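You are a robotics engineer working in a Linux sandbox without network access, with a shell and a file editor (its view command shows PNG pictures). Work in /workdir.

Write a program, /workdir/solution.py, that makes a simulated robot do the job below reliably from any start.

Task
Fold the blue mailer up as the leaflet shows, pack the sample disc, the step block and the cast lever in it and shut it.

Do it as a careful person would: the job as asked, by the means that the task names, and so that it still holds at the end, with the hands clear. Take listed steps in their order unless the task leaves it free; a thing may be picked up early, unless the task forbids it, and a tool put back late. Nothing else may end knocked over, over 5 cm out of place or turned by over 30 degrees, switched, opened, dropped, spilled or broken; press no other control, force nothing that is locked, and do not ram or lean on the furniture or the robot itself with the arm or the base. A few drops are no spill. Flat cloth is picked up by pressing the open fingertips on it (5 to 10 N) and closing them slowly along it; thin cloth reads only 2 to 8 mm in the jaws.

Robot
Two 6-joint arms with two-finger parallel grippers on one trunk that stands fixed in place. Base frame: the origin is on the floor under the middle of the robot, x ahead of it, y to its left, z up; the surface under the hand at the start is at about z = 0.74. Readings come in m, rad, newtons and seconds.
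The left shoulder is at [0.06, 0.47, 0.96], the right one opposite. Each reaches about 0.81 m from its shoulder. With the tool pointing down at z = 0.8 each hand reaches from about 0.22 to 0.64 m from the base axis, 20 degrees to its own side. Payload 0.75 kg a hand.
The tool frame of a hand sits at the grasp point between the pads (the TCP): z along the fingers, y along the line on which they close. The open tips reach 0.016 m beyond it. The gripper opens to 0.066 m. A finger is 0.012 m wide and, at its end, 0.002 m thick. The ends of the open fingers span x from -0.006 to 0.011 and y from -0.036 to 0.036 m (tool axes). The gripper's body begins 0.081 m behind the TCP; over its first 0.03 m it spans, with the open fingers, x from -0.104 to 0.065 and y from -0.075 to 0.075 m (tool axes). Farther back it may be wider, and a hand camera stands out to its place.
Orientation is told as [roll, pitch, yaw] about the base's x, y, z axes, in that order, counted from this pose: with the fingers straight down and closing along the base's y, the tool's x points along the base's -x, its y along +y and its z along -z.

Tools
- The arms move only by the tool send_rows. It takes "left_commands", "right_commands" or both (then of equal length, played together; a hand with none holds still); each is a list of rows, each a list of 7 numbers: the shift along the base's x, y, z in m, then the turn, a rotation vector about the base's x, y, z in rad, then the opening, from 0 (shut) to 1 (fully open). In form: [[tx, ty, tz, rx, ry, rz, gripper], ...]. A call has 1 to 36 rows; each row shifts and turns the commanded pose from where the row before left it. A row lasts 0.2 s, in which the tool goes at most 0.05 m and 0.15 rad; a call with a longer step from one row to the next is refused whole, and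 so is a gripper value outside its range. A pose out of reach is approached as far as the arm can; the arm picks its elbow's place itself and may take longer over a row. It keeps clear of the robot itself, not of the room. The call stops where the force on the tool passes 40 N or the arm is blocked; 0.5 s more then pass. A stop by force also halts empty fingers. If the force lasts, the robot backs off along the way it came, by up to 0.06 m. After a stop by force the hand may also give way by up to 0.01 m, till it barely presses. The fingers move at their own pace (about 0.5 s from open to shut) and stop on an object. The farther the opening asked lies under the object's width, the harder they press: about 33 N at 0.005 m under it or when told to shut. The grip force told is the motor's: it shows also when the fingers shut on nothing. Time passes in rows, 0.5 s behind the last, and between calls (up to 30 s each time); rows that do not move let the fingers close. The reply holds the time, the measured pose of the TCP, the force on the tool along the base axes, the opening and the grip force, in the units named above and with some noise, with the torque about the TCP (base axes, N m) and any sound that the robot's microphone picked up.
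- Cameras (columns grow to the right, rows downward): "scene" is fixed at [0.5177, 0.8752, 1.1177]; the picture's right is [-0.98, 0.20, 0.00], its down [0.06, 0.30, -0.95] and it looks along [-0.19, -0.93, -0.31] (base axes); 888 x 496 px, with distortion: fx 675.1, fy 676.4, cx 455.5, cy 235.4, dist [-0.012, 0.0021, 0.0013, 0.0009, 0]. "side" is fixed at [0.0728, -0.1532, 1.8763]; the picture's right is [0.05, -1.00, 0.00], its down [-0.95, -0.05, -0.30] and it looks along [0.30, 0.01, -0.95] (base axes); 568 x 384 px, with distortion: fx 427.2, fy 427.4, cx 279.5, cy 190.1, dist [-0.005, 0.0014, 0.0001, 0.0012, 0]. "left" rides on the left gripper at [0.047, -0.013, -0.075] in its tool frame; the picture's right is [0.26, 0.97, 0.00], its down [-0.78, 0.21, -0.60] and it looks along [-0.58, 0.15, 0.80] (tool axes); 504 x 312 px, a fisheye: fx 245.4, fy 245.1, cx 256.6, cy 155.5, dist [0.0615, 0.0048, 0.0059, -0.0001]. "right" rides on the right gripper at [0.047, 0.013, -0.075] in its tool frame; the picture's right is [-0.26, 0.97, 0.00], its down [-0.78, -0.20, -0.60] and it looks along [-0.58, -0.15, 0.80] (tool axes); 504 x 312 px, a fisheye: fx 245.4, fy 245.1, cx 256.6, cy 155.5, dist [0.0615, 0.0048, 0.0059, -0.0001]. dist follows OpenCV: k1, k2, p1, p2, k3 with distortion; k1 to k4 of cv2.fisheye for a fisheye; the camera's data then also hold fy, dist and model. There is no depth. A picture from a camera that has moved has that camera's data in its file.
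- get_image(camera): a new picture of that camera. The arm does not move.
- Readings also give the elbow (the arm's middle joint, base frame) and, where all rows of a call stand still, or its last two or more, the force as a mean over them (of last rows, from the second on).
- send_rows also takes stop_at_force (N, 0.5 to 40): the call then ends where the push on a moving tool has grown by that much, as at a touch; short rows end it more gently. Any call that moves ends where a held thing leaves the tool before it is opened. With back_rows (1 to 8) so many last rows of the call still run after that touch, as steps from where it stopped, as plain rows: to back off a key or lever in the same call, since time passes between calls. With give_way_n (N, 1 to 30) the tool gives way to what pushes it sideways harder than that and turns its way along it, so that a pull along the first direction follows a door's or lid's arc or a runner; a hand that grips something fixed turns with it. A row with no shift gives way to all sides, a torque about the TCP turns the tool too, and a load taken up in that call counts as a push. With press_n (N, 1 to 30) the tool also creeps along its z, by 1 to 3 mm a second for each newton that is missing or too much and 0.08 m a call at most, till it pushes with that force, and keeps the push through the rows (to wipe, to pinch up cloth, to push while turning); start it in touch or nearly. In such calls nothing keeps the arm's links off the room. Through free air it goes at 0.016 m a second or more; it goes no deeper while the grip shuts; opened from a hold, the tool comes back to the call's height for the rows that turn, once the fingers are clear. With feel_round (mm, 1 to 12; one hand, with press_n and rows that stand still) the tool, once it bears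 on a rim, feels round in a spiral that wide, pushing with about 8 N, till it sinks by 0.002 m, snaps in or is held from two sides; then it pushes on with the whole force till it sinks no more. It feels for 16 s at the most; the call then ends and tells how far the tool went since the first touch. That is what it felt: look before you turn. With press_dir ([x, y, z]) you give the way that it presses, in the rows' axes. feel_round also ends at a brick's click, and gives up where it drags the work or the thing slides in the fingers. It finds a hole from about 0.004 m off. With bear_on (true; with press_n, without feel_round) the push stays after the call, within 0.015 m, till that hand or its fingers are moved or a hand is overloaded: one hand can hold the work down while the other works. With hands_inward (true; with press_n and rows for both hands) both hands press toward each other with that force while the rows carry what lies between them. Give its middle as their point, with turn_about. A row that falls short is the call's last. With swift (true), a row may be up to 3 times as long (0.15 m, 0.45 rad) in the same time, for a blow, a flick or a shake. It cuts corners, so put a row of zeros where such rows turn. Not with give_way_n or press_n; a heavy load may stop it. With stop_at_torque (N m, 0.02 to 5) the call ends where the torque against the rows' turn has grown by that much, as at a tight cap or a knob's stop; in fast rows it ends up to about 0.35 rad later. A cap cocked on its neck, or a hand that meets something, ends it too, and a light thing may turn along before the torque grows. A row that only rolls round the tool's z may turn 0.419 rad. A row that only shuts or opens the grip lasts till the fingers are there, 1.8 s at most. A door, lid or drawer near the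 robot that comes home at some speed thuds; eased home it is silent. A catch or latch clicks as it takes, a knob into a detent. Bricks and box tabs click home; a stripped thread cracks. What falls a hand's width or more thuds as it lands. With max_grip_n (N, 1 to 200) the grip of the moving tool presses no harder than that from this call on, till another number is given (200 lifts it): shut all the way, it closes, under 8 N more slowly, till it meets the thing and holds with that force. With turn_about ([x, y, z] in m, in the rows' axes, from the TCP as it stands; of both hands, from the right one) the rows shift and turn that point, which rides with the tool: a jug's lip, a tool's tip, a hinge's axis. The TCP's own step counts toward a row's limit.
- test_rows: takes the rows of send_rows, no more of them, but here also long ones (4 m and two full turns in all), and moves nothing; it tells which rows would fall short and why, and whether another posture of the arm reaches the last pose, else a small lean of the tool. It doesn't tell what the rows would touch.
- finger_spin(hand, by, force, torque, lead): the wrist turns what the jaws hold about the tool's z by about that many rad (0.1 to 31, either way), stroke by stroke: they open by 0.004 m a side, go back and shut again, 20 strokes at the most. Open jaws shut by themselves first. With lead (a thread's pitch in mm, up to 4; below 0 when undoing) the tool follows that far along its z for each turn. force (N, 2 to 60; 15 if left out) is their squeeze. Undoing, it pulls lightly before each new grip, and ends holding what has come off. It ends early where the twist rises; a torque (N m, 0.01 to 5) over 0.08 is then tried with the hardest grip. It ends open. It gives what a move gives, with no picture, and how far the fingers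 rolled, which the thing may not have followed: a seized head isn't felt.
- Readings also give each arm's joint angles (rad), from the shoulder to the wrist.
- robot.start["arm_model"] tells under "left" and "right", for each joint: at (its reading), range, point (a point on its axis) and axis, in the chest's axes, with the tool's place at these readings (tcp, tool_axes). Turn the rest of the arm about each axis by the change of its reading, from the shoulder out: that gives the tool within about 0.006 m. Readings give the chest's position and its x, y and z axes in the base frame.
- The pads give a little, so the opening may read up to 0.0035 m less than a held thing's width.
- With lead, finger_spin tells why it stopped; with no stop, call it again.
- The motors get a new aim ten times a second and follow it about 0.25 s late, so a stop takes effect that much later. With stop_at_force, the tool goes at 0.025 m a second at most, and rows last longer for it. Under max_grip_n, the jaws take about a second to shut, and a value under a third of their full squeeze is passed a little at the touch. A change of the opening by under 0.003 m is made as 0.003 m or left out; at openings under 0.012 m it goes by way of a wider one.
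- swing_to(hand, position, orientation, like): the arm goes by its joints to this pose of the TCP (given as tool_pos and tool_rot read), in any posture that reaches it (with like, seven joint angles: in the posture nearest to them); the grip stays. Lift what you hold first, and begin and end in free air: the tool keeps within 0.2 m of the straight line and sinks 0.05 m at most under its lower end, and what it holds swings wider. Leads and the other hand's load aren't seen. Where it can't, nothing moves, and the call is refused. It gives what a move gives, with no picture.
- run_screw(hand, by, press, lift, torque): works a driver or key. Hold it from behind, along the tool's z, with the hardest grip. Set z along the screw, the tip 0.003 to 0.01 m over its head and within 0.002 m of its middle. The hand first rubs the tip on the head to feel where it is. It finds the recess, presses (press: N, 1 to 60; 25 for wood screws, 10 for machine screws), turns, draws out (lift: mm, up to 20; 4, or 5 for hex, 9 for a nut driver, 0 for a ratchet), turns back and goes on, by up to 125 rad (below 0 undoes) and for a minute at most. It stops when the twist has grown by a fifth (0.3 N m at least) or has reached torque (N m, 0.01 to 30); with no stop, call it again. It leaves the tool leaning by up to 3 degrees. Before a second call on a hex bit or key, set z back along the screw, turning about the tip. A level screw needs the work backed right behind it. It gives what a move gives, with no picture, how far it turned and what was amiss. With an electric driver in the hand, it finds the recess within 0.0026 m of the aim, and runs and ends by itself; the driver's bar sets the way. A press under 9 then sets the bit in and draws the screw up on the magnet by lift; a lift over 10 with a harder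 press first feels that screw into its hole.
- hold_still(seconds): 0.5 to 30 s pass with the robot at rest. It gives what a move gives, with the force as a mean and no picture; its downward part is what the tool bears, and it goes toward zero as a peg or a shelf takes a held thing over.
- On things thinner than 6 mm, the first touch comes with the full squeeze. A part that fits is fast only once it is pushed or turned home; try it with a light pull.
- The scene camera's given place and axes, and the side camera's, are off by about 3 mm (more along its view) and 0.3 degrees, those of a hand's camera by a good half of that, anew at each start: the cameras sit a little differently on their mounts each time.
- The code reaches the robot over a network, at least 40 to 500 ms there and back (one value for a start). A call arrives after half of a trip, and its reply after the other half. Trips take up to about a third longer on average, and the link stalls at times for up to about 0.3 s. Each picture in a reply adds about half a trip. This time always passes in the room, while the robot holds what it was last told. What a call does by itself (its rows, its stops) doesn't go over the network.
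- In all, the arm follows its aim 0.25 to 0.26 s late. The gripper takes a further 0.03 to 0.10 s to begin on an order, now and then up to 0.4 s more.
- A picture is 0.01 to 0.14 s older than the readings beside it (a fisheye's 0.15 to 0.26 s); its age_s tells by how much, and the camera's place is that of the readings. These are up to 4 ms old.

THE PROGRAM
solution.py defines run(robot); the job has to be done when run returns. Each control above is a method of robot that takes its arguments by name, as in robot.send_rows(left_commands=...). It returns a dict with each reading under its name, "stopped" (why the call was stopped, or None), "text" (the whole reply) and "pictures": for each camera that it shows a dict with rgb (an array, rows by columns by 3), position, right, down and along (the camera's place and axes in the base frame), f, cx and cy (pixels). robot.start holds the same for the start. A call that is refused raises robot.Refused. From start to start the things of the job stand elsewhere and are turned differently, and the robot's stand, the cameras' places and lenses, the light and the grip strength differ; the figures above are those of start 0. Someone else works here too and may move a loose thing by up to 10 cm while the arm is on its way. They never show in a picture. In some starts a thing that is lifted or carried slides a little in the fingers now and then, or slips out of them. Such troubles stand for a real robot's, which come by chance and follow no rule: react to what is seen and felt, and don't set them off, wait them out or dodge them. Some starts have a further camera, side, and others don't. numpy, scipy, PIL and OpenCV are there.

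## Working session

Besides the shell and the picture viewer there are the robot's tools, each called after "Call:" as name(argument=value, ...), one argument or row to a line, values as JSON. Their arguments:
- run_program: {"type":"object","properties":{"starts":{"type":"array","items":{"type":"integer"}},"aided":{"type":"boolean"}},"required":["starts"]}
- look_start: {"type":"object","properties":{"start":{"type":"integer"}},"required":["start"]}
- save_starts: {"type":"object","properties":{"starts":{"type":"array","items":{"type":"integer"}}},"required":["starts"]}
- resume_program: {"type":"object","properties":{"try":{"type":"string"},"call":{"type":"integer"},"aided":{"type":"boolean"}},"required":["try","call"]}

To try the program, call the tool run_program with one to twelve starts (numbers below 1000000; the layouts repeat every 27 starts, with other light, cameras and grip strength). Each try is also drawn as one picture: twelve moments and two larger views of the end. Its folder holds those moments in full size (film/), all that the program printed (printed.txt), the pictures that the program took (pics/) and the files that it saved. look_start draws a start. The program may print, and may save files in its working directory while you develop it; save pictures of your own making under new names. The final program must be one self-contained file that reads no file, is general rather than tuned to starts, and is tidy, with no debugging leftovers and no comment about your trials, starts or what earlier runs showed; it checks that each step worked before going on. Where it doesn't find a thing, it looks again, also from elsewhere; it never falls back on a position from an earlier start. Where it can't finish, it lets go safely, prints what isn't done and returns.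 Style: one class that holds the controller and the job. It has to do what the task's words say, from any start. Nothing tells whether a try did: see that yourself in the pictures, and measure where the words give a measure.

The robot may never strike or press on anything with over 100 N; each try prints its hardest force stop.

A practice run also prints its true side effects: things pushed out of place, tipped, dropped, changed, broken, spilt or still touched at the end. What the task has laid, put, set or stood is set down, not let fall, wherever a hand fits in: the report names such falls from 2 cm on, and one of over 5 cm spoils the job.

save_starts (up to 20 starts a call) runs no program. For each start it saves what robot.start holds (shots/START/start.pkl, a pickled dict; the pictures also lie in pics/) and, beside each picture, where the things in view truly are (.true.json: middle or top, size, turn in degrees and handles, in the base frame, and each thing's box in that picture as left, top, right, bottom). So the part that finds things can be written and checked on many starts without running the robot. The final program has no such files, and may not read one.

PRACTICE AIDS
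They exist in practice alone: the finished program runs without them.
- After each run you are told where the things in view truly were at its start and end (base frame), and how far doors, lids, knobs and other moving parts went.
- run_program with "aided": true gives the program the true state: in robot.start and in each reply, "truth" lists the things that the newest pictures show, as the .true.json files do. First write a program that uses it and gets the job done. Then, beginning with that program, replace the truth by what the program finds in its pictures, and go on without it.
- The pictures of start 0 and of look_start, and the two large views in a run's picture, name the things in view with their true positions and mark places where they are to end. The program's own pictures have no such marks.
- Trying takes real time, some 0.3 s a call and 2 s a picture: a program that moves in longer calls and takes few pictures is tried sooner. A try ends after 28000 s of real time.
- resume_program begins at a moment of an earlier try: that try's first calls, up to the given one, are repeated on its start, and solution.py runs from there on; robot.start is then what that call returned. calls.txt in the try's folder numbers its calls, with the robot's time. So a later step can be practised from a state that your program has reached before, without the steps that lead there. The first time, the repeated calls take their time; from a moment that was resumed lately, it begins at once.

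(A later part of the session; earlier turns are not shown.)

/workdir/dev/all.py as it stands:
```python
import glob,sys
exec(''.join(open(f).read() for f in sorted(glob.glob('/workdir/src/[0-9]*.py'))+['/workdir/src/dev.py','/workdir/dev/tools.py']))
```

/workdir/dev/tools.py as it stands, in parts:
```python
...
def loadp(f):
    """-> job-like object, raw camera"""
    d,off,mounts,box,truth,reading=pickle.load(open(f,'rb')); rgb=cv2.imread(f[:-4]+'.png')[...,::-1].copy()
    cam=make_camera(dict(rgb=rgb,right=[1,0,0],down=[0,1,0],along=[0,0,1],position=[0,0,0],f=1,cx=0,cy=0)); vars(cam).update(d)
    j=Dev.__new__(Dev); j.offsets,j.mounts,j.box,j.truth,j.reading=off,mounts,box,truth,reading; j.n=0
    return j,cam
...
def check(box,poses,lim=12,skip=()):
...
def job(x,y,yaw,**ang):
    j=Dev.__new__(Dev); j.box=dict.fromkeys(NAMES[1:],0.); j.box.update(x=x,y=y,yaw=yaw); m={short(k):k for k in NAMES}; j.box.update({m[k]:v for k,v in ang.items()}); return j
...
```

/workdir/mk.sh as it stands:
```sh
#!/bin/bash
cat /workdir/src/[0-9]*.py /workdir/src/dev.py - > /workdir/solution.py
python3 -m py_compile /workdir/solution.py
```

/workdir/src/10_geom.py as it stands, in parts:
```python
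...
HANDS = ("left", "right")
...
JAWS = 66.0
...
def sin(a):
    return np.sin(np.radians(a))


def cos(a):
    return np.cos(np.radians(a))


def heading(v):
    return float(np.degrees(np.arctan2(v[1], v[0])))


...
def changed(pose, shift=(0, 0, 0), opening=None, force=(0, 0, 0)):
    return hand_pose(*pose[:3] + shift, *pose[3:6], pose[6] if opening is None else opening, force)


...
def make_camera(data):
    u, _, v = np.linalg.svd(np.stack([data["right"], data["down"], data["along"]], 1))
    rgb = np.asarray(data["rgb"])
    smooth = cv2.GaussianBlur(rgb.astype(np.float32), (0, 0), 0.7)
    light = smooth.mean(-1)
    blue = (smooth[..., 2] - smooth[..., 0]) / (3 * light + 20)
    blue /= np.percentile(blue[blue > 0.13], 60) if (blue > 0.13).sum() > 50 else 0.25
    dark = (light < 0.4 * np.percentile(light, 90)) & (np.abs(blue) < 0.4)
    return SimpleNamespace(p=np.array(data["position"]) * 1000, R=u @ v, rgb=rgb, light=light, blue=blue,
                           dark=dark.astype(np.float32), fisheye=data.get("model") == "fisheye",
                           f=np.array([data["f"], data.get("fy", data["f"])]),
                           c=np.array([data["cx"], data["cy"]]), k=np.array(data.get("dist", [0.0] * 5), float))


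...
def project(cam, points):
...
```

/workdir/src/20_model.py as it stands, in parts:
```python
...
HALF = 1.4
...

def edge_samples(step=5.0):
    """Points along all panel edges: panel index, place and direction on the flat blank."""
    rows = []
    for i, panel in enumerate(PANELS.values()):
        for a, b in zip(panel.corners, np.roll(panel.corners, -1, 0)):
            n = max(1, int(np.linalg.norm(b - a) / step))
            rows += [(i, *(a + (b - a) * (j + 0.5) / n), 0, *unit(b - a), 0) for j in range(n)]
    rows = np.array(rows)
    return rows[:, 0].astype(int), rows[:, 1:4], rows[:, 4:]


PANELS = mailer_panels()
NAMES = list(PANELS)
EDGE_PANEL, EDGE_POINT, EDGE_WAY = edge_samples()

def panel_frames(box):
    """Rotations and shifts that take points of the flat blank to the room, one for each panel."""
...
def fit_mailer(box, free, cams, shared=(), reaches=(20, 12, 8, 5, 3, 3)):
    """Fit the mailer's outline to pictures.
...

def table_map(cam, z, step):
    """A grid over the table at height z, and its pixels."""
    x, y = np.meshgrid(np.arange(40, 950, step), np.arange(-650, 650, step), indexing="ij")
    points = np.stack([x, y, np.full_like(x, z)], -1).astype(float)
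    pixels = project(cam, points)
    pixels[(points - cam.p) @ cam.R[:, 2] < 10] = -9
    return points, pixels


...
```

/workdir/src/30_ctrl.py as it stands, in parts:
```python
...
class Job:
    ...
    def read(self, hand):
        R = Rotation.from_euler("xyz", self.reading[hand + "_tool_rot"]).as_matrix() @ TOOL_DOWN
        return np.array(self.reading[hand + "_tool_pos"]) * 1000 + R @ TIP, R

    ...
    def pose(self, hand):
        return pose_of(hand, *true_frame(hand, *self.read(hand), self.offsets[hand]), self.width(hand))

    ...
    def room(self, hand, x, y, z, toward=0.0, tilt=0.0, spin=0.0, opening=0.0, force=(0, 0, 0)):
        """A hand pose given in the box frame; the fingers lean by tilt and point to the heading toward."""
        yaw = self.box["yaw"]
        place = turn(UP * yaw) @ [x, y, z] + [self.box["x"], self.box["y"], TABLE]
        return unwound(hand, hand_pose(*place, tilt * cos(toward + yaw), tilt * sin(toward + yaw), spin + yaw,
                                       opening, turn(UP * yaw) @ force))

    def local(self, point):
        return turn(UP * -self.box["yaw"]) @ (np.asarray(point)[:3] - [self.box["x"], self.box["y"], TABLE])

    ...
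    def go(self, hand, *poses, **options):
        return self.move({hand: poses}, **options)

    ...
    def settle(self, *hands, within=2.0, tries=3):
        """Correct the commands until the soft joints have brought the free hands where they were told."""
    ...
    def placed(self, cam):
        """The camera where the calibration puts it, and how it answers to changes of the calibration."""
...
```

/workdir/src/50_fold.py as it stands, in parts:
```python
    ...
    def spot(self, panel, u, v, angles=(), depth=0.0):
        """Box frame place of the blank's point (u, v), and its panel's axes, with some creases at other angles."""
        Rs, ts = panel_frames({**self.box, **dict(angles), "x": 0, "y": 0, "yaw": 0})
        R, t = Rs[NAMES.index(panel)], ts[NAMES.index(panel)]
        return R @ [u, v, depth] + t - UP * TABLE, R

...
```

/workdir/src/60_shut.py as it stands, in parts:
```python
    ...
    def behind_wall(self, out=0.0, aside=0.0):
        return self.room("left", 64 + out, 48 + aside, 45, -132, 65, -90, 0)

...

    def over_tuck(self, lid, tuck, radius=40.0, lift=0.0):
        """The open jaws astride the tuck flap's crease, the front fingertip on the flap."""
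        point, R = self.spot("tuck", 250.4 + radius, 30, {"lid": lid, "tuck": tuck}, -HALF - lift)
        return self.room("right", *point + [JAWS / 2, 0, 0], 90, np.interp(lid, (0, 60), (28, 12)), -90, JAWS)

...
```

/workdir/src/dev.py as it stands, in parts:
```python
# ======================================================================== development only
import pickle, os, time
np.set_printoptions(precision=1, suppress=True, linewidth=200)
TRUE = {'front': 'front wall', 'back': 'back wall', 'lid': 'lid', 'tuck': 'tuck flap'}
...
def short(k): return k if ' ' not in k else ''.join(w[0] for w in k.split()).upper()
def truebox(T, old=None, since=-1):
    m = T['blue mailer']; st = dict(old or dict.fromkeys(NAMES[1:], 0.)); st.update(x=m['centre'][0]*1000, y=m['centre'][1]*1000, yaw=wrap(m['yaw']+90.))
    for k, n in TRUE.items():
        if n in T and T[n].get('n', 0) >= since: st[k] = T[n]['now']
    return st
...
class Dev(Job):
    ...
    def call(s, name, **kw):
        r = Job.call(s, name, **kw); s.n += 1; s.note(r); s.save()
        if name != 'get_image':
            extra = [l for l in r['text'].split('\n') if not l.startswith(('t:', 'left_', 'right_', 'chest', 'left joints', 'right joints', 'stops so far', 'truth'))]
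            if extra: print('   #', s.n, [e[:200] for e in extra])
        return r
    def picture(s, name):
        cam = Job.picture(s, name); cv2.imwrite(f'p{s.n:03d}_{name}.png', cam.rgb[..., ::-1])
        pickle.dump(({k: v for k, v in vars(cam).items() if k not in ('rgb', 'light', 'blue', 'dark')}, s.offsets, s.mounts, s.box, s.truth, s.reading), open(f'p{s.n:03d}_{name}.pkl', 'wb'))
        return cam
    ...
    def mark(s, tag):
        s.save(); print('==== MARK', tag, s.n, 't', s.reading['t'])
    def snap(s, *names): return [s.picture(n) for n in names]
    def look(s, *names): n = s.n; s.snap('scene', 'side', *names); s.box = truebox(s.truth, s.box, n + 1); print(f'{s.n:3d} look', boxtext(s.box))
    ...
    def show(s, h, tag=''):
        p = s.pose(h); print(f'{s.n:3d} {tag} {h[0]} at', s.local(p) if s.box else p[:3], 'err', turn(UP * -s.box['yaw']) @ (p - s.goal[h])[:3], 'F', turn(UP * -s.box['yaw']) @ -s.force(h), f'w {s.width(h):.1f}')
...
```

Call:
resume_program(
  try="066_start20",
  call=382,
  aided=true,
)

```text
start 20: the program ran to its end; ended at 781 s after 84 calls; force stops 0; side effects: labbox back is still touched; labbox lid is still touched; labbox flap is still touched; picture: runs/069_start20/film.png
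truly, at the start (base frame, m): blue mailer middle [0.325, 0.051, 0.741], turned -93.0 degrees; sample disc middle [0.596, 0.25, 0.748], turned -76.0 degrees; blue mailer inside top [0.329, 0.051, 0.743], turned -93.0 degrees; step block middle [0.46, 0.274, 0.748], turned 102.0 degrees; cast lever middle [0.391, -0.224, 0.748], turned -147.0 degrees; blue mailer left inner wall middle [0.335, 0.259, 0.741], turned to 0.0 degrees (shut 90.0, open 0.0); blue mailer left wall top middle [0.333, 0.221, 0.741], turned to 0.0 degrees (shut 90.0, open 0.0); blue mailer left back ear middle [0.425, 0.168, 0.741], turned to 0.0 degrees (shut 90.0, open 0.0); blue mailer left outer wall middle [0.331, 0.184, 0.741], turned to 0.0 degrees (shut 90.0, open 0.0); blue mailer left lid wing middle [0.521, 0.154, 0.741], turned to 0.0 degrees (shut 90.0, open 0.0); blue mailer right outer wall middle [0.318, -0.082, 0.741], turned to 0.0 degrees (shut 90.0, open 0.0); blue mailer right front ear middle [0.224, -0.067, 0.741], turned to -0.0 degrees (shut 90.0, open 0.0); blue mailer right wall top middle [0.316, -0.12, 0.741], turned to 0.0 degrees (shut 90.0, open 0.0); blue mailer right inner wall middle [0.314, -0.157, 0.741], turned to 0.0 degrees (shut 90.0, open 0.0); blue mailer left front ear middle [0.236, 0.178, 0.741], turned to -0.0 degrees (shut 90.0, open 0.0); blue mailer right back ear middle [0.413, -0.076, 0.741], turned to 0.0 degrees (shut 90.0, open 0.0)
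truly, at the end (base frame, m): blue mailer middle [0.33, -0.047, 0.748], turned -76.0 degrees; sample disc middle [0.314, -0.054, 0.759], turned -115.0 degrees; step block middle [0.626, 0.34, 0.748], turned 100.0 degrees; cast lever middle [0.367, -0.402, 0.748], turned -148.0 degrees; blue mailer tuck flap middle [0.318, -0.05, 0.885], turned to 114.8 degrees (shut 90.0, open 0.0); blue mailer lid middle [0.365, -0.038, 0.861], turned to 38.1 degrees (shut 90.0, open 0.0); blue mailer back wall middle [0.392, -0.031, 0.776], turned to 90.1 degrees (shut 90.0, open 0.0); blue mailer left lid wing middle [0.323, 0.037, 0.848], turned to 98.5 degrees (shut 90.0, open 0.0); blue mailer left inner wall middle [0.311, 0.042, 0.784], turned to 96.8 degrees (shut 90.0, open 0.0); blue mailer left wall top middle [0.313, 0.047, 0.817], turned to 82.6 degrees (shut 90.0, open 0.0); blue mailer left outer wall middle [0.309, 0.049, 0.782], turned to 89.6 degrees (shut 90.0, open 0.0); blue mailer front wall middle [0.274, -0.062, 0.789], turned to 90.1 degrees (shut 90.0, open 0.0); blue mailer right lid wing middle [0.365, -0.125, 0.848], turned to 97.5 degrees (shut 90.0, open 0.0); blue mailer right wall top middle [0.361, -0.138, 0.817], turned to 80.6 degrees (shut 90.0, open 0.0); blue mailer right inner wall middle [0.356, -0.135, 0.784], turned to 98.7 degrees (shut 90.0, open 0.0); blue mailer right outer wall middle [0.358, -0.142, 0.782], turned to 89.7 degrees (shut 90.0, open 0.0)
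truly, parts that move: blue mailer left inner wall turns from 90 (shut) to 0 (open) degrees: 0 at the start, 0 to 97.1 on the way, 96.8 at the end; blue mailer left wall top turns from 90 (shut) to 0 (open) degrees: 0 at the start, 0 to 82.6 on the way, 82.6 at the end; blue mailer left back ear turns from 90 (shut) to 0 (open) degrees: 0 at the start, 0 to 89.6 on the way, 89.6 at the end; blue mailer left outer wall turns from 90 (shut) to 0 (open) degrees: 0 at the start, 0 to 89.7 on the way, 89.6 at the end; blue mailer left lid wing turns from 90 (shut) to 0 (open) degrees: 0 at the start, 0 to 169.5 on the way, 98.5 at the end; blue mailer right outer wall turns from 90 (shut) to 0 (open) degrees: 0 at the start, 0 to 89.7 on the way, 89.7 at the end; blue mailer right front ear turns from 90 (shut) to 0 (open) degrees: -0 at the start, -0 to 89.6 on the way, 89.6 at the end; blue mailer right wall top turns from 90 (shut) to 0 (open) degrees: 0 at the start, 0 to 80.6 on the way, 80.6 at the end
=6 LO=90 LT=82 LI=97 LW=149 RT=81 RBE=90 RW=98 tilt 1
420 left wing l at [ 66.2  46.7 139. ] err [ 1.1  1.9 -4.7] F [ 1.  -2.  -2.1] w 10.8
420  r at [ 72.3   5.  215.5] err [ 2.6 -5.4  0.7] F [-2.1  0.2  0.3] w 2.0
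421 max TRUE (327,-47,16.0) front=90 back=91 lid=-7 tuck=5 LO=90 LT=82 LI=97 LW=170 RT=81 RBE=90 RW=98 tilt 2
426 look (328,-47,14.0) front=90 back=91 lid=-15 tuck=2 LO=90 LT=82 LI=97 LBE=90 LFE=90 LW=99 RO=90 RT=81 RI=99 RBE=90 RFE=90 RW=98
==== MARK lw 426 t 722.9
433 look (327,-47,14.0) front=90 back=91 lid=-15 tuck=2 LO=90 LT=82 LI=97 LBE=90 LFE=90 LW=99 RO=90 RT=81 RI=99 RBE=90 RFE=90 RW=98
440 tuck held r at [ 62.8  15.4 215.8] err [-1.2  0.4  1. ] F [-2.  -1.1  0.2] w 2.0
442  r at [ 79.6  16.8 186.4] err [-4.8  1.8  6.9] F [ 2.2  1.2 -0.5] w 2.0
444 max TRUE (332,-44,15.0) front=90 back=90 lid=-17 tuck=107 LO=90 LT=82 LI=97 LW=99 RT=81 RI=99 RBE=90 RW=98 tilt 0
448 look (329,-48,15.0) front=90 back=90 lid=-14 tuck=61 LO=90 LT=82 LI=97 LBE=90 LFE=90 LW=99 RO=90 RT=81 RI=99 RBE=90 RFE=90 RW=98
==== MARK tuck 448 t 757.9
453 (-14, 61) r at [ 96.3  28.8 216. ] err [ 0.5 -1.2  1. ] F [-6.3 -3.8 -1. ] w 64.8
454  TRUE (329,-48,15.0) front=90 back=90 lid=-13 tuck=62 LO=90 LT=82 LI=97 LW=98 RT=81 RI=99 RBE=90 RW=98 tilt 0
455 (-6, 92) r at [ 69.9  27.2 200.9] err [ 2.2 -2.8  7. ] F [-5.5 -2.6 -1.6] w 64.8
456  TRUE (329,-48,15.0) front=90 back=91 lid=-3 tuck=83 LO=90 LT=82 LI=97 LW=98 RT=81 RI=99 RBE=90 RW=98 tilt 0
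457 (15, 110) r at [ 28.1  28.  174.8] err [-1.5 -2.  10.5] F [-2.2 -2.4 -4.6] w 65.0
458  TRUE (329,-48,15.0) front=90 back=91 lid=18 tuck=100 LO=90 LT=82 LI=97 LW=98 RT=81 RI=99 RBE=90 RW=98 tilt 0
459 (35, 118) r at [  2.8  29.7 145.9] err [-3.4 -0.3 12.4] F [ 0.4  0.2 -3.2] w 65.0
460  TRUE (329,-48,14.0) front=90 back=91 lid=21 tuck=110 LO=90 LT=83 LI=97 LBE=90 LW=98 RT=81 RI=99 RBE=90 RW=98 tilt 0
461 (52, 118) r at [ -1.1  29.6 128.4] err [ 7.2 -0.4 23.5] F [ -2.5  -2.1 -13.7] w 66.0
462  TRUE (329,-48,14.0) front=90 back=91 lid=26 tuck=115 LO=90 LT=83 LI=97 LBE=90 LW=98 RT=81 RI=99 RBE=90 RW=98 tilt 0
463 (62, 116) r at [ -1.8  30.1 125. ] err [12.3  0.1 38.3] F [  3.5   4.8 -27.9] w 66.0
464  TRUE (329,-48,14.0) front=90 back=90 lid=29 tuck=115 LO=90 LT=83 LI=97 LW=98 RT=81 RI=99 RBE=90 RW=98 tilt 0
465 (68, 110) r at [  3.7  30.3 122. ] err [23.1  0.3 46.7] F [ -2.4   5.3 -35.1] w 66.2
466  TRUE (330,-47,14.0) front=90 back=90 lid=38 tuck=115 LO=90 LT=83 LI=97 LW=98 RO=90 RT=81 RI=99 RW=98 tilt 6
==== MARK low 466 t 780.5
```

```bash
cd /workdir; python3 - <<'EOF'
import cv2,numpy as np
ims=[cv2.resize(cv2.imread(f'runs/069_start20/p{n}_scene.png')[100:360,370:600],None,fx=1.8,fy=1.8,interpolation=cv2.INTER_CUBIC) for n in (458,460,462)]
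cv2.imwrite('v/a.png',np.hstack(ims))
EOF
```

```text
(no output)
```

View /workdir/v/a.png

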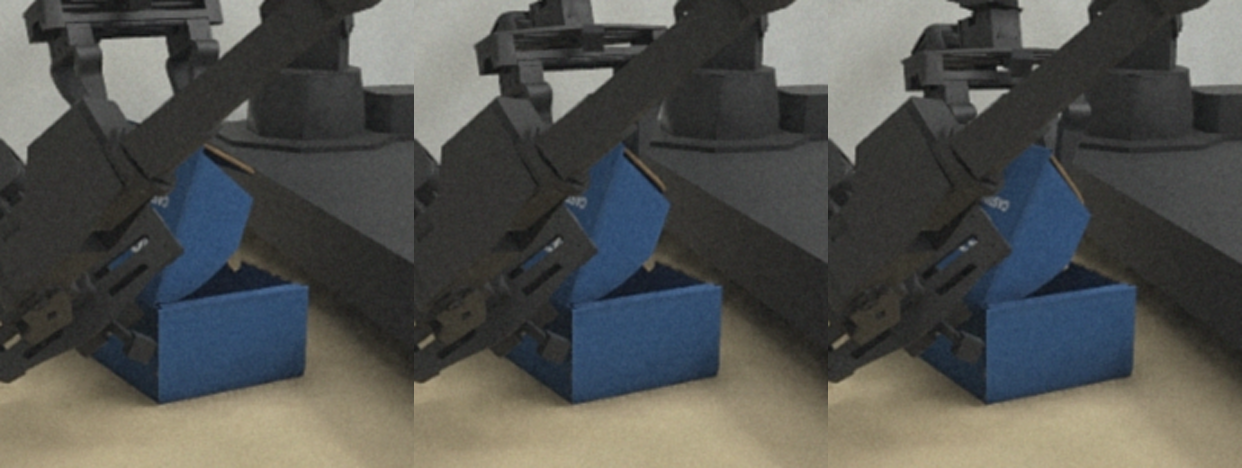

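```bash
cd /workdir; python3 - <<'EOF'
p='src/60_shut.py'; s=open(p).read()
a=s.index('    def over_tuck')
s=s[:a]+'''    def over_tuck(self, lid, tuck, lift=0.0, force=0.0):
        """The jaws astride the tuck flap's crease: the front fingertip on the flap, the rear one on the lid."""
        angles = {"lid": lid, "tuck": tuck}
        front = self.spot("tuck", 292, 20, angles, -HALF - lift)[0]
        rear, R = self.spot("lid", 210, 20, angles, -HALF)
        pitch = max(lid + tuck / 2 - 90, -25)
        across = np.array([cos(pitch), 0, sin(pitch)])
        opening = min(JAWS, (rear - front) @ R[:, 2] / (across @ R[:, 2]))
        lean = (pitch, np.interp(lid, (0, 60), (28, 10)))
        return self.room("right", *front + across * opening / 2, heading(lean), np.hypot(*lean), -90, opening,
                         force * (R[:, 2] - R[:, 0]))

    def on_lid(self, lid, force=0.0, lift=0.0):
        """The open jaws upright, the rear fingertip on the lid and the other in front of the box."""
        point, R = self.spot("lid", 208, 20, {"lid": lid}, -HALF - lift)
        return self.room("right", *point - [JAWS / 2, 0, 0], 90, 10, -90, JAWS, R[:, 2] * force)

    def lower_lid(self):
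        lid, tuck = self.box["lid"], self.box["tuck"]
        self.go("right", changed(self.over_tuck(lid, tuck, 25), (0, -80, 0)), self.over_tuck(lid, tuck, 15))
        self.settle("right")
        for a, b in ((lid, tuck), (lid + 8, 92), (10, 110), (22, 112), (35, 114), (48, 114), (58, 114), (67, 112)):
            self.go("right", self.over_tuck(a, b, 0, 1.5), speed=80)
            self.show('right', (round(a), round(b))); self.snap('scene'); self.angles()
            if self.pose('right')[2] - self.goal['right'][2] > 20: return
        for a in (68, 80, 91):
            self.go("right", self.on_lid(a, 2), speed=80)
            self.show('right', a); self.snap('scene'); self.angles()
        self.go("right", self.on_lid(91, 6))
        self.call("hold_still", seconds=10)
        self.show('right', a); self.snap('scene'); self.angles('pressed'); self.mark('pressed')
        self.go("right", self.on_lid(91, 0, 20), self.on_lid(91, 0, 90), speed=60)
'''
open(p,'w').write(s)
EOF
sed -i "s/def boxtext(b): return \(.*\)$/def boxtext(b): return re.sub(r'([LR])O=(89|9[01]) .T=[89]. .I=(9.|10.)( .BE=90)?( .FE=90)?', r'\\\\1+', \1)/; s/^import pickle, os, time/import pickle, os, time, re/" src/dev.py; grep -n "def boxtext" src/dev.py; ./mk.sh <<'EOF'
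def run(robot):
    j=Dev(robot,('069_start20',448))
    j.lower_lid(); j.look(); j.call('hold_still',seconds=20); j.look()
EOF
```

```text
14:def boxtext(b): return re.sub(r'([LR])O=(89|9[01]) .T=[89]. .I=(9.|10.)( .BE=90)?( .FE=90)?', r'\1+', f"({b['x']:.0f},{b['y']:.0f},{b['yaw']:.1f}) " + ' '.join(f'{short(k)}={b[k]:.0f}' for k in NAMES[1:] if abs(b[k]) > 1.4))
```

Call:
resume_program(
  try="069_start20",
  call=448,
  aided=true,
)

```text
start 20: the program crashed; ended at 785 s after 17 calls; force stops 0; side effects: labbox back is still touched; labbox lid is still touched; labbox flap is still touched; picture: runs/070_start20/film.png
truly, at the start (base frame, m): blue mailer middle [0.325, 0.051, 0.741], turned -93.0 degrees; sample disc middle [0.596, 0.25, 0.748], turned -76.0 degrees; blue mailer inside top [0.329, 0.051, 0.743], turned -93.0 degrees; step block middle [0.46, 0.274, 0.748], turned 102.0 degrees; cast lever middle [0.391, -0.224, 0.748], turned -147.0 degrees; blue mailer left inner wall middle [0.335, 0.259, 0.741], turned to 0.0 degrees (shut 90.0, open 0.0); blue mailer left wall top middle [0.333, 0.221, 0.741], turned to 0.0 degrees (shut 90.0, open 0.0); blue mailer left back ear middle [0.425, 0.168, 0.741], turned to 0.0 degrees (shut 90.0, open 0.0); blue mailer left outer wall middle [0.331, 0.184, 0.741], turned to 0.0 degrees (shut 90.0, open 0.0); blue mailer left lid wing middle [0.521, 0.154, 0.741], turned to 0.0 degrees (shut 90.0, open 0.0); blue mailer right outer wall middle [0.318, -0.082, 0.741], turned to 0.0 degrees (shut 90.0, open 0.0); blue mailer right front ear middle [0.224, -0.067, 0.741], turned to -0.0 degrees (shut 90.0, open 0.0); blue mailer right wall top middle [0.316, -0.12, 0.741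], turned to 0.0 degrees (shut 90.0, open 0.0); blue mailer right inner wall middle [0.314, -0.157, 0.741], turned to 0.0 degrees (shut 90.0, open 0.0); blue mailer left front ear middle [0.236, 0.178, 0.741], turned to -0.0 degrees (shut 90.0, open 0.0); blue mailer right back ear middle [0.413, -0.076, 0.741], turned to 0.0 degrees (shut 90.0, open 0.0)
truly, at the end (base frame, m): blue mailer middle [0.337, -0.014, 0.741], turned -26.0 degrees; sample disc middle [0.329, -0.031, 0.751], turned -67.0 degrees; blue mailer inside top [0.338, -0.01, 0.743], turned -26.0 degrees; step block middle [0.626, 0.34, 0.748], turned 100.0 degrees; cast lever middle [0.367, -0.402, 0.748], turned -148.0 degrees; blue mailer tuck flap middle [0.312, -0.065, 0.81], turned to 102.0 degrees (shut 90.0, open 0.0); blue mailer back wall middle [0.363, 0.041, 0.776], turned to 91.1 degrees (shut 90.0, open 0.0); blue mailer lid middle [0.338, -0.012, 0.826], turned to 74.0 degrees (shut 90.0, open 0.0); blue mailer right back ear middle [0.437, -0.026, 0.774], turned to 89.6 degrees (shut 90.0, open 0.0); blue mailer front wall middle [0.31, -0.069, 0.776], turned to 89.9 degrees (shut 90.0, open 0.0); blue mailer right lid wing middle [0.41, -0.055, 0.801], turned to 97.5 degrees (shut 90.0, open 0.0); blue mailer right inner wall middle [0.419, -0.054, 0.778], turned to 98.7 degrees (shut 90.0, open 0.0); blue mailer right wall top middle [0.422, -0.056, 0.811], turned to 80.6 degrees (shut 90.0, open 0.0); blue mailer right outer wall middle [0.425, -0.057, 0.776], turned to 89.7 degrees (shut 90.0, open 0.0); blue mailer left lid wing middle [0.26, 0.019, 0.801], turned to 98.4 degrees (shut 90.0, open 0.0); blue mailer left wall top middle [0.251, 0.028, 0.811], turned to 82.7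 degrees (shut 90.0, open 0.0)
truly, parts that move: blue mailer left inner wall turns from 90 (shut) to 0 (open) degrees: 0 at the start, 0 to 97.1 on the way, 96.7 at the end; blue mailer left wall top turns from 90 (shut) to 0 (open) degrees: 0 at the start, 0 to 82.7 on the way, 82.7 at the end; blue mailer left back ear turns from 90 (shut) to 0 (open) degrees: 0 at the start, 0 to 89.6 on the way, 89.6 at the end; blue mailer left outer wall turns from 90 (shut) to 0 (open) degrees: 0 at the start, 0 to 89.7 on the way, 89.6 at the end; blue mailer left lid wing turns from 90 (shut) to 0 (open) degrees: 0 at the start, 0 to 169.5 on the way, 98.4 at the end; blue mailer right outer wall turns from 90 (shut) to 0 (open) degrees: 0 at the start, 0 to 89.7 on the way, 89.7 at the end; blue mailer right front ear turns from 90 (shut) to 0 (open) degrees: -0 at the start, -0 to 89.6 on the way, 89.6 at the end; blue mailer right wall top turns from 90 (shut) to 0 (open) degrees: 0 at the start, 0 to 80.6 on the way, 80.6 at the end
51 ['right hand out of reach, approached as far as the arm can: row 3 (row 3: the arm is stretched; short by 0.015 m and 0.017 rad)']
451 (-14, 61) r at [ 71.6  -5.5 212.1] err [0. 0. 0.] F [-1.4 -0.1 -1.2] w 35.8
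452  TRUE (329,-47,15.0) front=90 back=90 lid=-14 tuck=67 L+ LW=98 RT=81 RI=99 RBE=90 RW=98 tilt 0
453 (-6, 92) r at [ 46.9  23.9 176.6] err [-6.8  3.9 -7.9] F [-6.2 -2.7 -2.4] w 46.0
454  TRUE (319,-25,17.0) back=90 lid=-6 tuck=107 L+ LW=98 RT=81 RI=99 RBE=90 RW=98 tilt 0
455 (10, 110) r at [ 23.2  22.5 158.8] err [-3.1  2.5  0.6] F [-3.4 -1.  -6.3] w 50.0
456  TRUE (319,-25,17.0) back=91 lid=8 tuck=115 L+ LW=98 RT=81 RI=99 RBE=90 RW=98 tilt 0
457 (22, 112) r at [  4.6  22.8 147.6] err [-4.8  2.8 -0.9] F [-2.5 -1.8 -5.1] w 50.4
458  TRUE (319,-24,17.0) back=91 lid=22 tuck=115 L+ LW=98 RT=81 RI=99 RBE=90 RW=98 tilt 0
459 (35, 114) r at [-11.5  22.2 132.6] err [-5.4  2.2 -1.7] F [-1.9 -1.9 -3.3] w 49.6
460  TRUE (320,-24,17.0) front=90 back=91 lid=36 tuck=115 L+ LW=98 RT=81 RBE=90 RW=98 tilt 0
461 (48, 114) r at [-23.1  21.8 115.5] err [-4.4  1.8 -2. ] F [-2.7 -4.6 -1.7] w 49.2
462  TRUE (320,-25,16.0) front=90 back=91 lid=49 tuck=115 L+ LW=98 RT=81 RI=99 RW=98 tilt 0
463 (58, 114) r at [-28.7  19.7 101.3] err [-2.9 -0.3 -1.6] F [ 0.6  0.2 -3.4] w 48.2
464  TRUE (322,-27,15.0) front=90 back=91 lid=59 tuck=115 L+ LW=98 RT=81 RI=99 RW=98 tilt 0
   # 465 ['stopped in row 19 (right hand): the arm was blocked (hand on something outside); the commanded pose is now the measured one']
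Traceback (most recent call last):
  File "solution.py", line 1014, in run
    j.lower_lid(); j.look(); j.call('hold_still',seconds=20); j.look()
    ~~~~~~~~~~~^^
  File "solution.py", line 941, in lower_lid
    self.go("right", self.over_tuck(a, b, 0, 1.5), speed=80)
    ~~~~~~~^^^^^^^^^^^^^^^^^^^^^^^^^^^^^^^^^^^^^^^^^^^^^^^^^
  File "solution.py", line 462, in go
    return self.move({hand: poses}, **options)
           ~~~~~~~~~^^^^^^^^^^^^^^^^^^^^^^^^^^
  File "solution.py", line 992, in move
    r = Job.move(s, *a, **k); s.save(); return r
  File "solution.py", line 434, in move
    raise Trouble(reply["stopped"])
<run_path>.Trouble: stopped in row 19 (right hand): the arm was blocked (hand on something outside); the commanded pose is now the measured one
```

```bash
cd /workdir; python3 - <<'EOF'
p='src/60_shut.py'; s=open(p).read()
s=s.replace('pitch = max(lid + tuck / 2 - 90, -25)','pitch = max(lid + tuck / 2 - 90, np.interp(tuck, (70, 110), (-5, -25)))')
s=s.replace('opening = min(JAWS, (rear - front) @ R[:, 2] / (across @ R[:, 2]))','opening = np.interp(tuck, (85, 108), (JAWS, min(JAWS, (rear - front) @ R[:, 2] / (across @ R[:, 2]))))')
s=s.replace('np.interp(lid, (0, 60), (28, 10))','np.interp(lid, (-10, 50), (34, 10))')
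s=s.replace('np.hypot(*lean), -90, opening','np.hypot(*lean), 90, opening').replace('90, 10, -90, JAWS, R[:, 2] * force','90, 10, 90, JAWS, R[:, 2] * force')
open(p,'w').write(s)
EOF
cat > /tmp/a.py <<'EOF'
exec(open('/workdir/dev/all.py').read())
B=dict(front=90,back=89,lid=-19,LO=90,RO=90,LT=82,RT=82,LI=98,RI=98,LBE=90,RBE=90,LFE=90,RFE=90,LW=97,RW=97)
j=job(330,-50,12,**B)
for a,b,l in ((-14,61,25),(-25,61,25),(-14,61,0),(-6,92,0),(10,110,0),(22,112,0),(35,114,0),(48,114,0),(58,114,0),(67,112,0)):
    p=j.over_tuck(a,b,l); print(a,b,j.local(p),p[5:7],check({**j.box,'lid':a,'tuck':b},{'left':j.behind_wall(),'right':p},skip=('back',)).split('[r')[1][:150])
for a in (68,80,91):
    p=j.on_lid(a); print(a,j.local(p),p[5:7],check({**j.box,'lid':a,'tuck':100},{'left':j.behind_wall(),'right':p},skip=('back',)).split('[r')[1][:150])
EOF
python3 /tmp/a.py
```

```text
-14 61 [115.   20.  231.2] [102.  66.]  R581 u54 r33 p81 r-64]
-25 61 [145.8  20.  224.5] [102.  66.]  R605 u69 r32 p92 r-59]
-14 61 [ 97.6  20.  213.2] [102.  66.]  R561 u50 r33 p75 r-67] f+1/tuck:-4
-6 92 [ 64.4  20.  186.3] [102.   59.2]  R560 u53 r37 p82 r-66] f+1/tuck:-4
10 110 [ 29.3  20.  159.4] [102.   49.4]  R562 u56 r35 p89 r-62] f+1/tuck:-2 f-1/lid:-1
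22 112 [ 12.  20. 150.] [102.   48.3]  R523 u46 r25 p72 r-61] f+1/tuck:-1 f-1/lid:-1
35 114 [ -3.9  20.  136.1] [102.   47.1]  R483 u38 r12 p55 r-53] f+1/tuck:-1 f-1/lid:-1
48 114 [-16.9  20.  119.4] [102.   47.1]  R451 u35 r-7 p43 r-35] f+1/tuck:-0 f-1/lid:-1
58 114 [-24.2  20.  104.9] [102.   47.1]  R423 u34 r-26 p34 r-15] f+1/tuck:-0 f-1/lid:-1
67 112 [-29.2  20.   90.9] [102.   48.3]  R403 u35 r-49 p30 r8] f+1/front:10 f+1/tuck:-0 f-1/lid:-1
68 [-40.9  20.  102.1] [102.  66.]  R471 u40 r8 p55 r-47] f-1/lid:-1
80 [-45.9  20.   86.7] [102.  66.]  R465 u41 r8 p52 r-47] f-1/lid:-1
91 [-47.6  20.   72. ] [102.  66.]  R461 u42 r9 p50 r-47] f-1/lid:-1
```

```bash
cd /workdir; ./mk.sh <<'EOF'
def run(robot):
    j=Dev(robot,('069_start20',448))
    j.lower_lid(); j.look(); j.call('hold_still',seconds=20); j.look()
EOF
```

```text
(no output)
```

Call:
resume_program(
  try="069_start20",
  call=448,
  aided=true,
)

```text
start 20: the program ran to its end; ended at 821 s after 35 calls; force stops 0; side effects: none; picture: runs/071_start20/film.png
truly, at the start (base frame, m): blue mailer middle [0.325, 0.051, 0.741], turned -93.0 degrees; sample disc middle [0.596, 0.25, 0.748], turned -76.0 degrees; blue mailer inside top [0.329, 0.051, 0.743], turned -93.0 degrees; step block middle [0.46, 0.274, 0.748], turned 102.0 degrees; cast lever middle [0.391, -0.224, 0.748], turned -147.0 degrees; blue mailer left inner wall middle [0.335, 0.259, 0.741], turned to 0.0 degrees (shut 90.0, open 0.0); blue mailer left wall top middle [0.333, 0.221, 0.741], turned to 0.0 degrees (shut 90.0, open 0.0); blue mailer left back ear middle [0.425, 0.168, 0.741], turned to 0.0 degrees (shut 90.0, open 0.0); blue mailer left outer wall middle [0.331, 0.184, 0.741], turned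 to 0.0 degrees (shut 90.0, open 0.0); blue mailer left lid wing middle [0.521, 0.154, 0.741], turned to 0.0 degrees (shut 90.0, open 0.0); blue mailer right outer wall middle [0.318, -0.082, 0.741], turned to 0.0 degrees (shut 90.0, open 0.0); blue mailer right front ear middle [0.224, -0.067, 0.741], turned to -0.0 degrees (shut 90.0, open 0.0); blue mailer right wall top middle [0.316, -0.12, 0.741], turned to 0.0 degrees (shut 90.0, open 0.0); blue mailer right inner wall middle [0.314, -0.157, 0.741], turned to 0.0 degrees (shut 90.0, open 0.0); blue mailer left front ear middle [0.236, 0.178, 0.741], turned to -0.0 degrees (shut 90.0, open 0.0); blue mailer right back ear middle [0.413, -0.076, 0.741], turned to 0.0 degrees (shut 90.0, open 0.0)
truly, at the end (base frame, m): blue mailer middle [0.328, -0.049, 0.741], turned -74.0 degrees; step block middle [0.626, 0.34, 0.748], turned 100.0 degrees; cast lever middle [0.367, -0.402, 0.748], turned -148.0 degrees; blue mailer back wall middle [0.387, -0.032, 0.776], turned to 91.1 degrees (shut 90.0, open 0.0); blue mailer left back ear middle [0.333, 0.052, 0.774], turned to 89.6 degrees (shut 90.0, open 0.0); blue mailer left lid wing middle [0.305, 0.031, 0.783], turned to 98.5 degrees (shut 90.0, open 0.0); blue mailer left inner wall middle [0.302, 0.039, 0.777], turned to 96.7 degrees (shut 90.0, open 0.0); blue mailer left wall top middle [0.301, 0.043, 0.811], turned to 82.7 degrees (shut 90.0, open 0.0); blue mailer lid middle [0.328, -0.049, 0.808], turned to 91.1 degrees (shut 90.0, open 0.0); blue mailer left outer wall middle [0.3, 0.046, 0.776], turned to 89.6 degrees (shut 90.0, open 0.0); blue mailer tuck flap middle [0.272, -0.065, 0.775], turned to 88.5 degrees (shut 90.0, open 0.0); blue mailer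 front wall middle [0.269, -0.066, 0.776], turned to 89.3 degrees (shut 90.0, open 0.0); blue mailer right lid wing middle [0.353, -0.129, 0.783], turned to 97.5 degrees (shut 90.0, open 0.0); blue mailer right inner wall middle [0.354, -0.136, 0.778], turned to 98.7 degrees (shut 90.0, open 0.0); blue mailer right wall top middle [0.355, -0.14, 0.811], turned to 80.6 degrees (shut 90.0, open 0.0); blue mailer right outer wall middle [0.356, -0.143, 0.776], turned to 89.7 degrees (shut 90.0, open 0.0)
truly, parts that move: blue mailer left inner wall turns from 90 (shut) to 0 (open) degrees: 0 at the start, 0 to 96.9 on the way, 96.7 at the end; blue mailer left wall top turns from 90 (shut) to 0 (open) degrees: 0 at the start, 0 to 82.7 on the way, 82.7 at the end; blue mailer left back ear turns from 90 (shut) to 0 (open) degrees: 0 at the start, 0 to 89.6 on the way, 89.6 at the end; blue mailer left outer wall turns from 90 (shut) to 0 (open) degrees: 0 at the start, 0 to 89.7 on the way, 89.6 at the end; blue mailer left lid wing turns from 90 (shut) to 0 (open) degrees: 0 at the start, 0 to 98.6 on the way, 98.5 at the end; blue mailer right outer wall turns from 90 (shut) to 0 (open) degrees: 0 at the start, 0 to 89.7 on the way, 89.7 at the end; blue mailer right front ear turns from 90 (shut) to 0 (open) degrees: -0 at the start, -0 to -0 on the way, -0 at the end; blue mailer right wall top turns from 90 (shut) to 0 (open) degrees: 0 at the start, 0 to 80.6 on the way, 80.6 at the end
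resumed; hands differ by [ 0.2 -0.   0.1] [-0.2 -1.  -0.8]
453 (-14, 61) r at [ 92.   24.1 209.6] err [-2.5  4.1 -3.6] F [-6.2 -3.  -1. ] w 64.0
454  TRUE (329,-47,15.0) front=90 back=90 lid=-10 tuck=63 L+ LW=98 RW=98 tilt 0
455 (-6, 92) r at [ 55.9  24.9 190.6] err [-5.7  4.9  4.6] F [ 0.4 -1.7 -3.3] w 59.0
456  TRUE (329,-47,15.0) front=90 back=91 tuck=83 L+ LW=98 RW=98 tilt 0
457 (10, 110) r at [ 19.7  25.6 164.7] err [-6.7  5.6  6.5] F [ 2.6 -0.6 -3.4] w 50.8
458  TRUE (329,-47,15.0) front=90 back=91 lid=17 tuck=100 L+ LW=98 RW=98 tilt 0
459 (22, 112) r at [  2.   24.4 153. ] err [-7.4  4.4  4.5] F [-2.8 -3.5 -3.4] w 48.0
460  TRUE (329,-47,15.0) front=90 back=91 lid=28 tuck=104 L+ LW=98 RW=98 tilt 0
461 (35, 114) r at [-12.9  22.5 139. ] err [-6.7  2.5  4.7] F [-1.4 -3.7 -2.8] w 48.0
462  TRUE (330,-48,15.0) front=90 back=91 lid=40 tuck=104 L+ LW=98 RW=98 tilt 0
463 (48, 114) r at [-24.   21.2 122.2] err [-5.2  1.2  4.6] F [-0.4 -3.6 -1.4] w 48.2
464  TRUE (330,-48,15.0) front=90 back=91 lid=48 tuck=106 L+ LW=98 RW=98 tilt 0
465 (58, 114) r at [-30.4  20.  108.2] err [-4.7  0.   5.3] F [-0.2 -4.4 -2.1] w 48.4
466  TRUE (331,-48,15.0) front=90 back=91 lid=56 tuck=106 L+ LW=98 RW=98 tilt 0
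467 (67, 112) r at [-33.3  19.2  95.3] err [-2.8 -0.8  6.4] F [ 2.6  0.2 -4.3] w 48.2
468  TRUE (333,-48,16.0) front=90 back=91 lid=64 tuck=106 L+ LW=98 RW=98 tilt 0
469 68 r at [-43.4  15.9 107.1] err [-0.5 -4.1  6.4] F [ 0.9  3.1 -1.7] w 66.0
470  TRUE (329,-48,16.0) front=88 back=91 lid=63 tuck=104 L+ LW=98 RW=98 tilt 0
471 80 r at [-48.2  16.2  92.1] err [-0.7 -3.8  6.8] F [-1.3  0.2 -3.9] w 66.0
472  TRUE (329,-48,16.0) front=89 back=91 lid=75 tuck=100 L+ LW=98 RW=98 tilt 0
473 91 r at [-50.6  16.3  76.8] err [-1.7 -3.7  6.3] F [-0.4  0.  -3.4] w 66.0
474  TRUE (329,-48,16.0) front=89 back=91 lid=87 tuck=93 L+ LW=98 RW=98 tilt 0
476 91 r at [-52.6  15.1  70.9] err [-3.7 -4.9  0.4] F [-1.3 -0.4 -5.6] w 66.0
477 pressed TRUE (329,-48,16.0) front=89 back=91 lid=91 tuck=88 L+ LW=98 RW=98 tilt 0
==== MARK pressed 477 t 795.7
480 look (328,-49,16.0) front=89 back=91 lid=91 tuck=88 L+ LW=98 R+ RW=98
483 look (328,-49,16.0) front=89 back=91 lid=91 tuck=88 L+ LW=98 R+ RW=98
```

```bash
cd /workdir; python3 - <<'EOF'
p='src/20_model.py'; s=open(p).read()
s=s.replace('''def table_map(''','''def overlap(box, cams):
    """How many more pixels of blue card than of anything else the mailer would cover."""
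    Rs, ts = panel_frames(box)
    points = np.einsum("nij,nj->ni", Rs[RIM_PANEL], RIM_POINT) + ts[RIM_PANEL]
    total = 0.0
    for cam in cams:
        pixels = np.round(np.clip(project(cam, points), -3000, 3000) * 8 - 4).astype(np.int32)
        mask = np.zeros(cam.votes.shape, np.uint8)
        for i in range(len(NAMES)):
            cv2.fillPoly(mask, [pixels[RIM_PANEL == i]], 1, shift=4)
        total += cv2.mean(cam.votes, mask)[0] * cv2.countNonZero(mask)
    return total


def scan_mailer(guess, free, cams):
    """Move the quantities named in free, one at a time, to where the mailer covers the blue pixels best."""
    ways = [{key: 1} for key in free]
    ways += [{key: 1, PANELS[key].parent: -1} for key in ("lid", "tuck") if key in free and PANELS[key].parent in free]

    def score(box):
        return overlap(box, cams) - 20 * sum(np.log1p(((box[key] - guess[key]) / spread) ** 2) for key, spread in free.items())

    best, top = guess, score(guess)
    for steps in ((0.5, 1, 1.6, 2.3, 3, 4, 5), (0.3, 0.7, 1.2, 2), (0.15, 0.4, 0.8)):
        for way in ways:
            start, spread = best, min(free[key] for key in way)
            for step in np.r_[steps, np.negative(steps)] * spread:
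                box = {**start, **{key: start[key] + sign * step for key, sign in way.items()}}
                value = score(box) if all(-100 < box[key] < 175 for key in way if key in PANELS) else -np.inf
                if value > top:
                    best, top = box, value
    return best


def table_map(''')
s=s.replace('''EDGE_PANEL, EDGE_POINT, EDGE_WAY = edge_samples()''','''EDGE_PANEL, EDGE_POINT, EDGE_WAY = edge_samples(5.0, 0.5)
RIM_PANEL, RIM_POINT, _ = edge_samples(35.0, 0.0)''')
s=s.replace('def edge_samples(step=5.0):','def edge_samples(step, phase):').replace('(j + 0.5) / n','(j + phase) / n')
open(p,'w').write(s)
p='src/10_geom.py'; s=open(p).read()
s=s.replace('''    return SimpleNamespace(p=np.array(data["position"]) * 1000, R=u @ v, rgb=rgb, light=light, blue=blue,
                           dark=''','''    votes = cv2.resize(np.where(blue > 0.5, 1, dark - 1.0).astype(np.float32), None, fx=0.5, fy=0.5, interpolation=cv2.INTER_AREA)
    return SimpleNamespace(p=np.array(data["position"]) * 1000, R=u @ v, rgb=rgb, light=light, blue=blue, votes=votes,
                           dark=''')
open(p,'w').write(s)
p='src/dev.py'; s=open(p).read()
s=s.replace("('rgb', 'light', 'blue', 'dark')","('rgb', 'light', 'blue', 'dark', 'votes')")
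open(p,'w').write(s)
EOF
cat > /tmp/a.py <<'EOF'
exec(open('/workdir/dev/all.py').read())
rng=np.random.default_rng(1)
fs=[f for r in ('042','046','049','052','056','058','059','069','071') for f in sorted(glob.glob(f'runs/{r}_start20/p*_scene.pkl'))[::3]]
ims=[]
for f in fs:
    j,cam=loadp(f); n=int(f[-13:-10]); T=truebox(j.truth,j.box,n-2)
    fresh=[k for k,m in TRUE.items() if m in j.truth and j.truth[m]['n']>=n-2]
    cam=j.placed(cam)
    free={'x':8,'y':8,'yaw':3}
    for k in NAMES[1:]:
        done=k.split()[0] in HANDS and 'wing' not in k and T[k.split()[0]+' inner']>80
        if not done and 'top' not in k and 'inner' not in k: free[k]=8 if abs(T[k])>3 else 3
    g={**T,**{k:T[k]+rng.normal()*s*.8 for k,s in free.items()}}
    t=time.time(); c=scan_mailer(g,free,[cam]); t1=time.time(); fit=fit_mailer(c,free,[cam],reaches=(8,5,3,3)); t2=time.time()
    e={k:fit.box[k]-T[k] for k in free}
    print(f[5:8],n,'%.1f %.1f'%(t1-t,t2-t1),'good',fit.good,'%.2f'%fit.share,'xy %.1f %.1f %.1f'%(e['x'],e['y'],e['yaw']),' '.join(f'{short(k)}{T[k]:.0f}:{e[k]:+.0f}({fit.doubt[k]:.0f})' for k in fresh if k in e and abs(e[k])>3))
EOF
python3 /tmp/a.py; for s in 0 1 2 3 4 5 6 7 8 9 10 11 12 13 14 15 16 17 18 19 20 21 22 23 24 25 26; do ls shots/$s/pics | grep -c "side.png"; done | tr '\n' ' '
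```

```text
042 121 0.2 0.0 good 275 0.95 xy -0.5 2.4 0.2 
042 162 0.2 0.0 good 312 0.97 xy -0.7 0.6 0.2 
042 191 0.2 0.0 good 271 0.96 xy -0.5 3.1 0.3 front80:+7(3) RFE-31:-4(2)
046 167 0.2 0.0 good 40 0.22 xy -2.9 -5.2 -1.3 front83:-4(8) LFE-34:+6(8) RO0:+26(3) RFE-34:+15(8)
046 182 0.2 0.0 good 181 0.96 xy -1.5 1.6 0.3 front91:+3(2)
046 188 0.2 0.0 good 154 0.87 xy -1.1 0.6 0.6 
046 194 0.2 0.0 good 118 0.88 xy -1.5 4.7 0.3 back40:+9(4) lid12:-12(6) LBE1:-3(3) RFE-34:+6(7)
046 200 0.2 0.0 good 70 0.84 xy -1.0 1.3 0.1 front91:+3(3)
049 195 0.2 0.0 good 45 0.88 xy 6.6 -7.7 -4.5 front80:+7(4) back34:+8(2) lid-0:-3(3) tuck0:-3(3) LFE-32:-4(6)
049 203 0.2 0.0 good 218 0.94 xy -0.9 1.2 0.1 lid-43:-4(4)
049 218 0.2 0.0 good 172 0.74 xy -1.5 -3.3 0.1 back81:-5(1) lid-21:+8(2) LBE-25:+5(2) RBE-25:+6(2)
052 241 0.2 0.0 good 156 0.52 xy -16.3 -14.2 2.5 front87:-5(3) back78:-8(2) LO0:+6(3) LFE98:-11(8) RFE-17:+8(3)
052 248 0.2 0.0 good 178 0.82 xy 0.6 1.6 -0.1 front90:+5(3) LBE92:-10(8) RBE-22:+5(2) RFE-17:-17(4)
052 255 0.2 0.0 good 213 0.84 xy -2.7 -2.2 -0.0 front90:+4(8) LFE98:-4(8) RFE-17:-6(8)
052 261 0.2 0.0 good 234 0.85 xy -1.8 -2.2 -0.1 
052 267 0.2 0.0 good 214 0.79 xy -1.8 -3.4 0.6 front91:-12(3) LBE89:-12(8)
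052 274 0.2 0.0 good 214 0.81 xy 2.5 -2.0 -0.8 front90:-9(2)
052 280 0.2 0.0 good 187 0.70 xy -12.2 -40.2 1.9 back82:-5(1) lid-21:+5(1) LBE88:-6(8) LFE91:+4(8) RO3:-8(1) RFE-17:-9(8)
056 265 0.2 0.0 good 37 0.41 xy 0.2 1.8 -0.3 front88:+4(8) back87:+4(4) lid-18:-8(6) LBE92:-5(8) LFE98:+6(8) RO0:-5(3) RBE-22:+4(8) RFE-17:+7(8)
056 272 0.2 0.0 good 253 0.91 xy -2.6 -2.0 0.3 LBE92:-6(8) LFE98:+6(8)
056 278 0.2 0.0 good 238 0.92 xy -2.5 -0.9 0.5 LO90:+7(6) LFE98:+8(8)
056 284 0.2 0.0 good 264 0.91 xy -3.1 -0.7 0.0 front88:+3(1) LO90:+12(6) LFE92:-9(5) RFE-17:-4(8)
058 270 0.2 0.0 good 195 0.90 xy -1.2 -1.1 0.6 front88:+7(8) LO90:+4(6) LFE98:+3(8) RO0:-5(3) RBE-22:+7(4) RFE-17:-7(8)
058 278 0.2 0.0 good 261 0.96 xy -2.5 -0.6 0.3 LO90:+8(6) LFE93:-14(5)
058 284 0.2 0.0 good 236 0.92 xy -1.1 -0.7 0.4 LBE90:+8(8) LFE90:+4(8) RFE-17:+14(8)
058 290 0.2 0.0 good 258 0.95 xy -1.0 -0.1 0.0 
058 296 0.2 0.0 good 271 0.92 xy -1.5 -1.8 0.1 
059 304 0.2 0.0 good 248 0.95 xy -3.4 -2.9 -1.2 
059 320 0.2 0.0 good 237 0.98 xy -2.3 -2.2 -0.5 front90:+6(2) RBE160:-5(8) RFE96:+7(8)
059 331 0.2 0.0 good 202 0.94 xy -1.3 -0.9 -0.4 front90:+5(2)
059 342 0.2 0.0 good 207 0.98 xy -2.0 -1.9 -0.8 front90:-4(2) RO89:-3(7) RBE90:-4(8) RFE90:+7(8)
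069 389 0.1 0.0 good 175 0.83 xy -2.5 -3.8 -0.9 LW1:+12(3)
069 403 0.1 0.0 good 224 0.88 xy -2.3 -3.7 -0.4 front90:-18(5) LW1:+5(2)
069 421 0.1 0.0 good 174 0.84 xy -4.8 -6.8 -0.2 RW98:+4(8)
069 443 0.1 0.0 good 87 0.84 xy -2.0 -2.8 0.6 RW98:-4(8)
069 456 0.1 0.0 good 83 0.84 xy 0.3 -2.3 1.4 back91:+5(3) lid-3:-6(5) LW98:+7(5)
069 462 0.1 0.0 good 78 0.93 xy -2.3 -4.0 0.2 front90:+5(2) LW98:+4(7) RW98:-14(8)
071 454 0.1 0.0 good 72 0.54 xy -23.3 -9.6 -0.2 front90:+16(2) back90:-6(4) LW98:+9(6) RW98:-6(8)
071 460 0.1 0.0 good 70 0.72 xy -1.1 -3.9 0.8 front90:-7(4) back91:-5(3) lid28:+11(7) tuck104:-3(6) LW98:-5(8)
071 466 0.1 0.0 good 68 0.83 xy -1.5 -3.9 1.0 front90:-7(8) back91:-4(4) tuck106:-4(6) LW98:+10(8) RW98:+15(8)
071 472 0.1 0.0 good 68 0.84 xy -1.5 -3.6 1.7 front89:-7(6) back91:-7(8) lid75:-8(8) tuck100:-6(8) LW98:-4(8) RW98:+4(8)
071 479 0.1 0.0 good 109 0.96 xy -3.0 -4.4 0.3 front89:+5(2) back91:+5(2) lid91:+4(3) LW98:+6(8) RW98:-6(8)
1 1 1 1 1 1 1 1 1 1 1 1 1 1 1 1 1 1 1 1 1 1 1 1 1 1 1 
```

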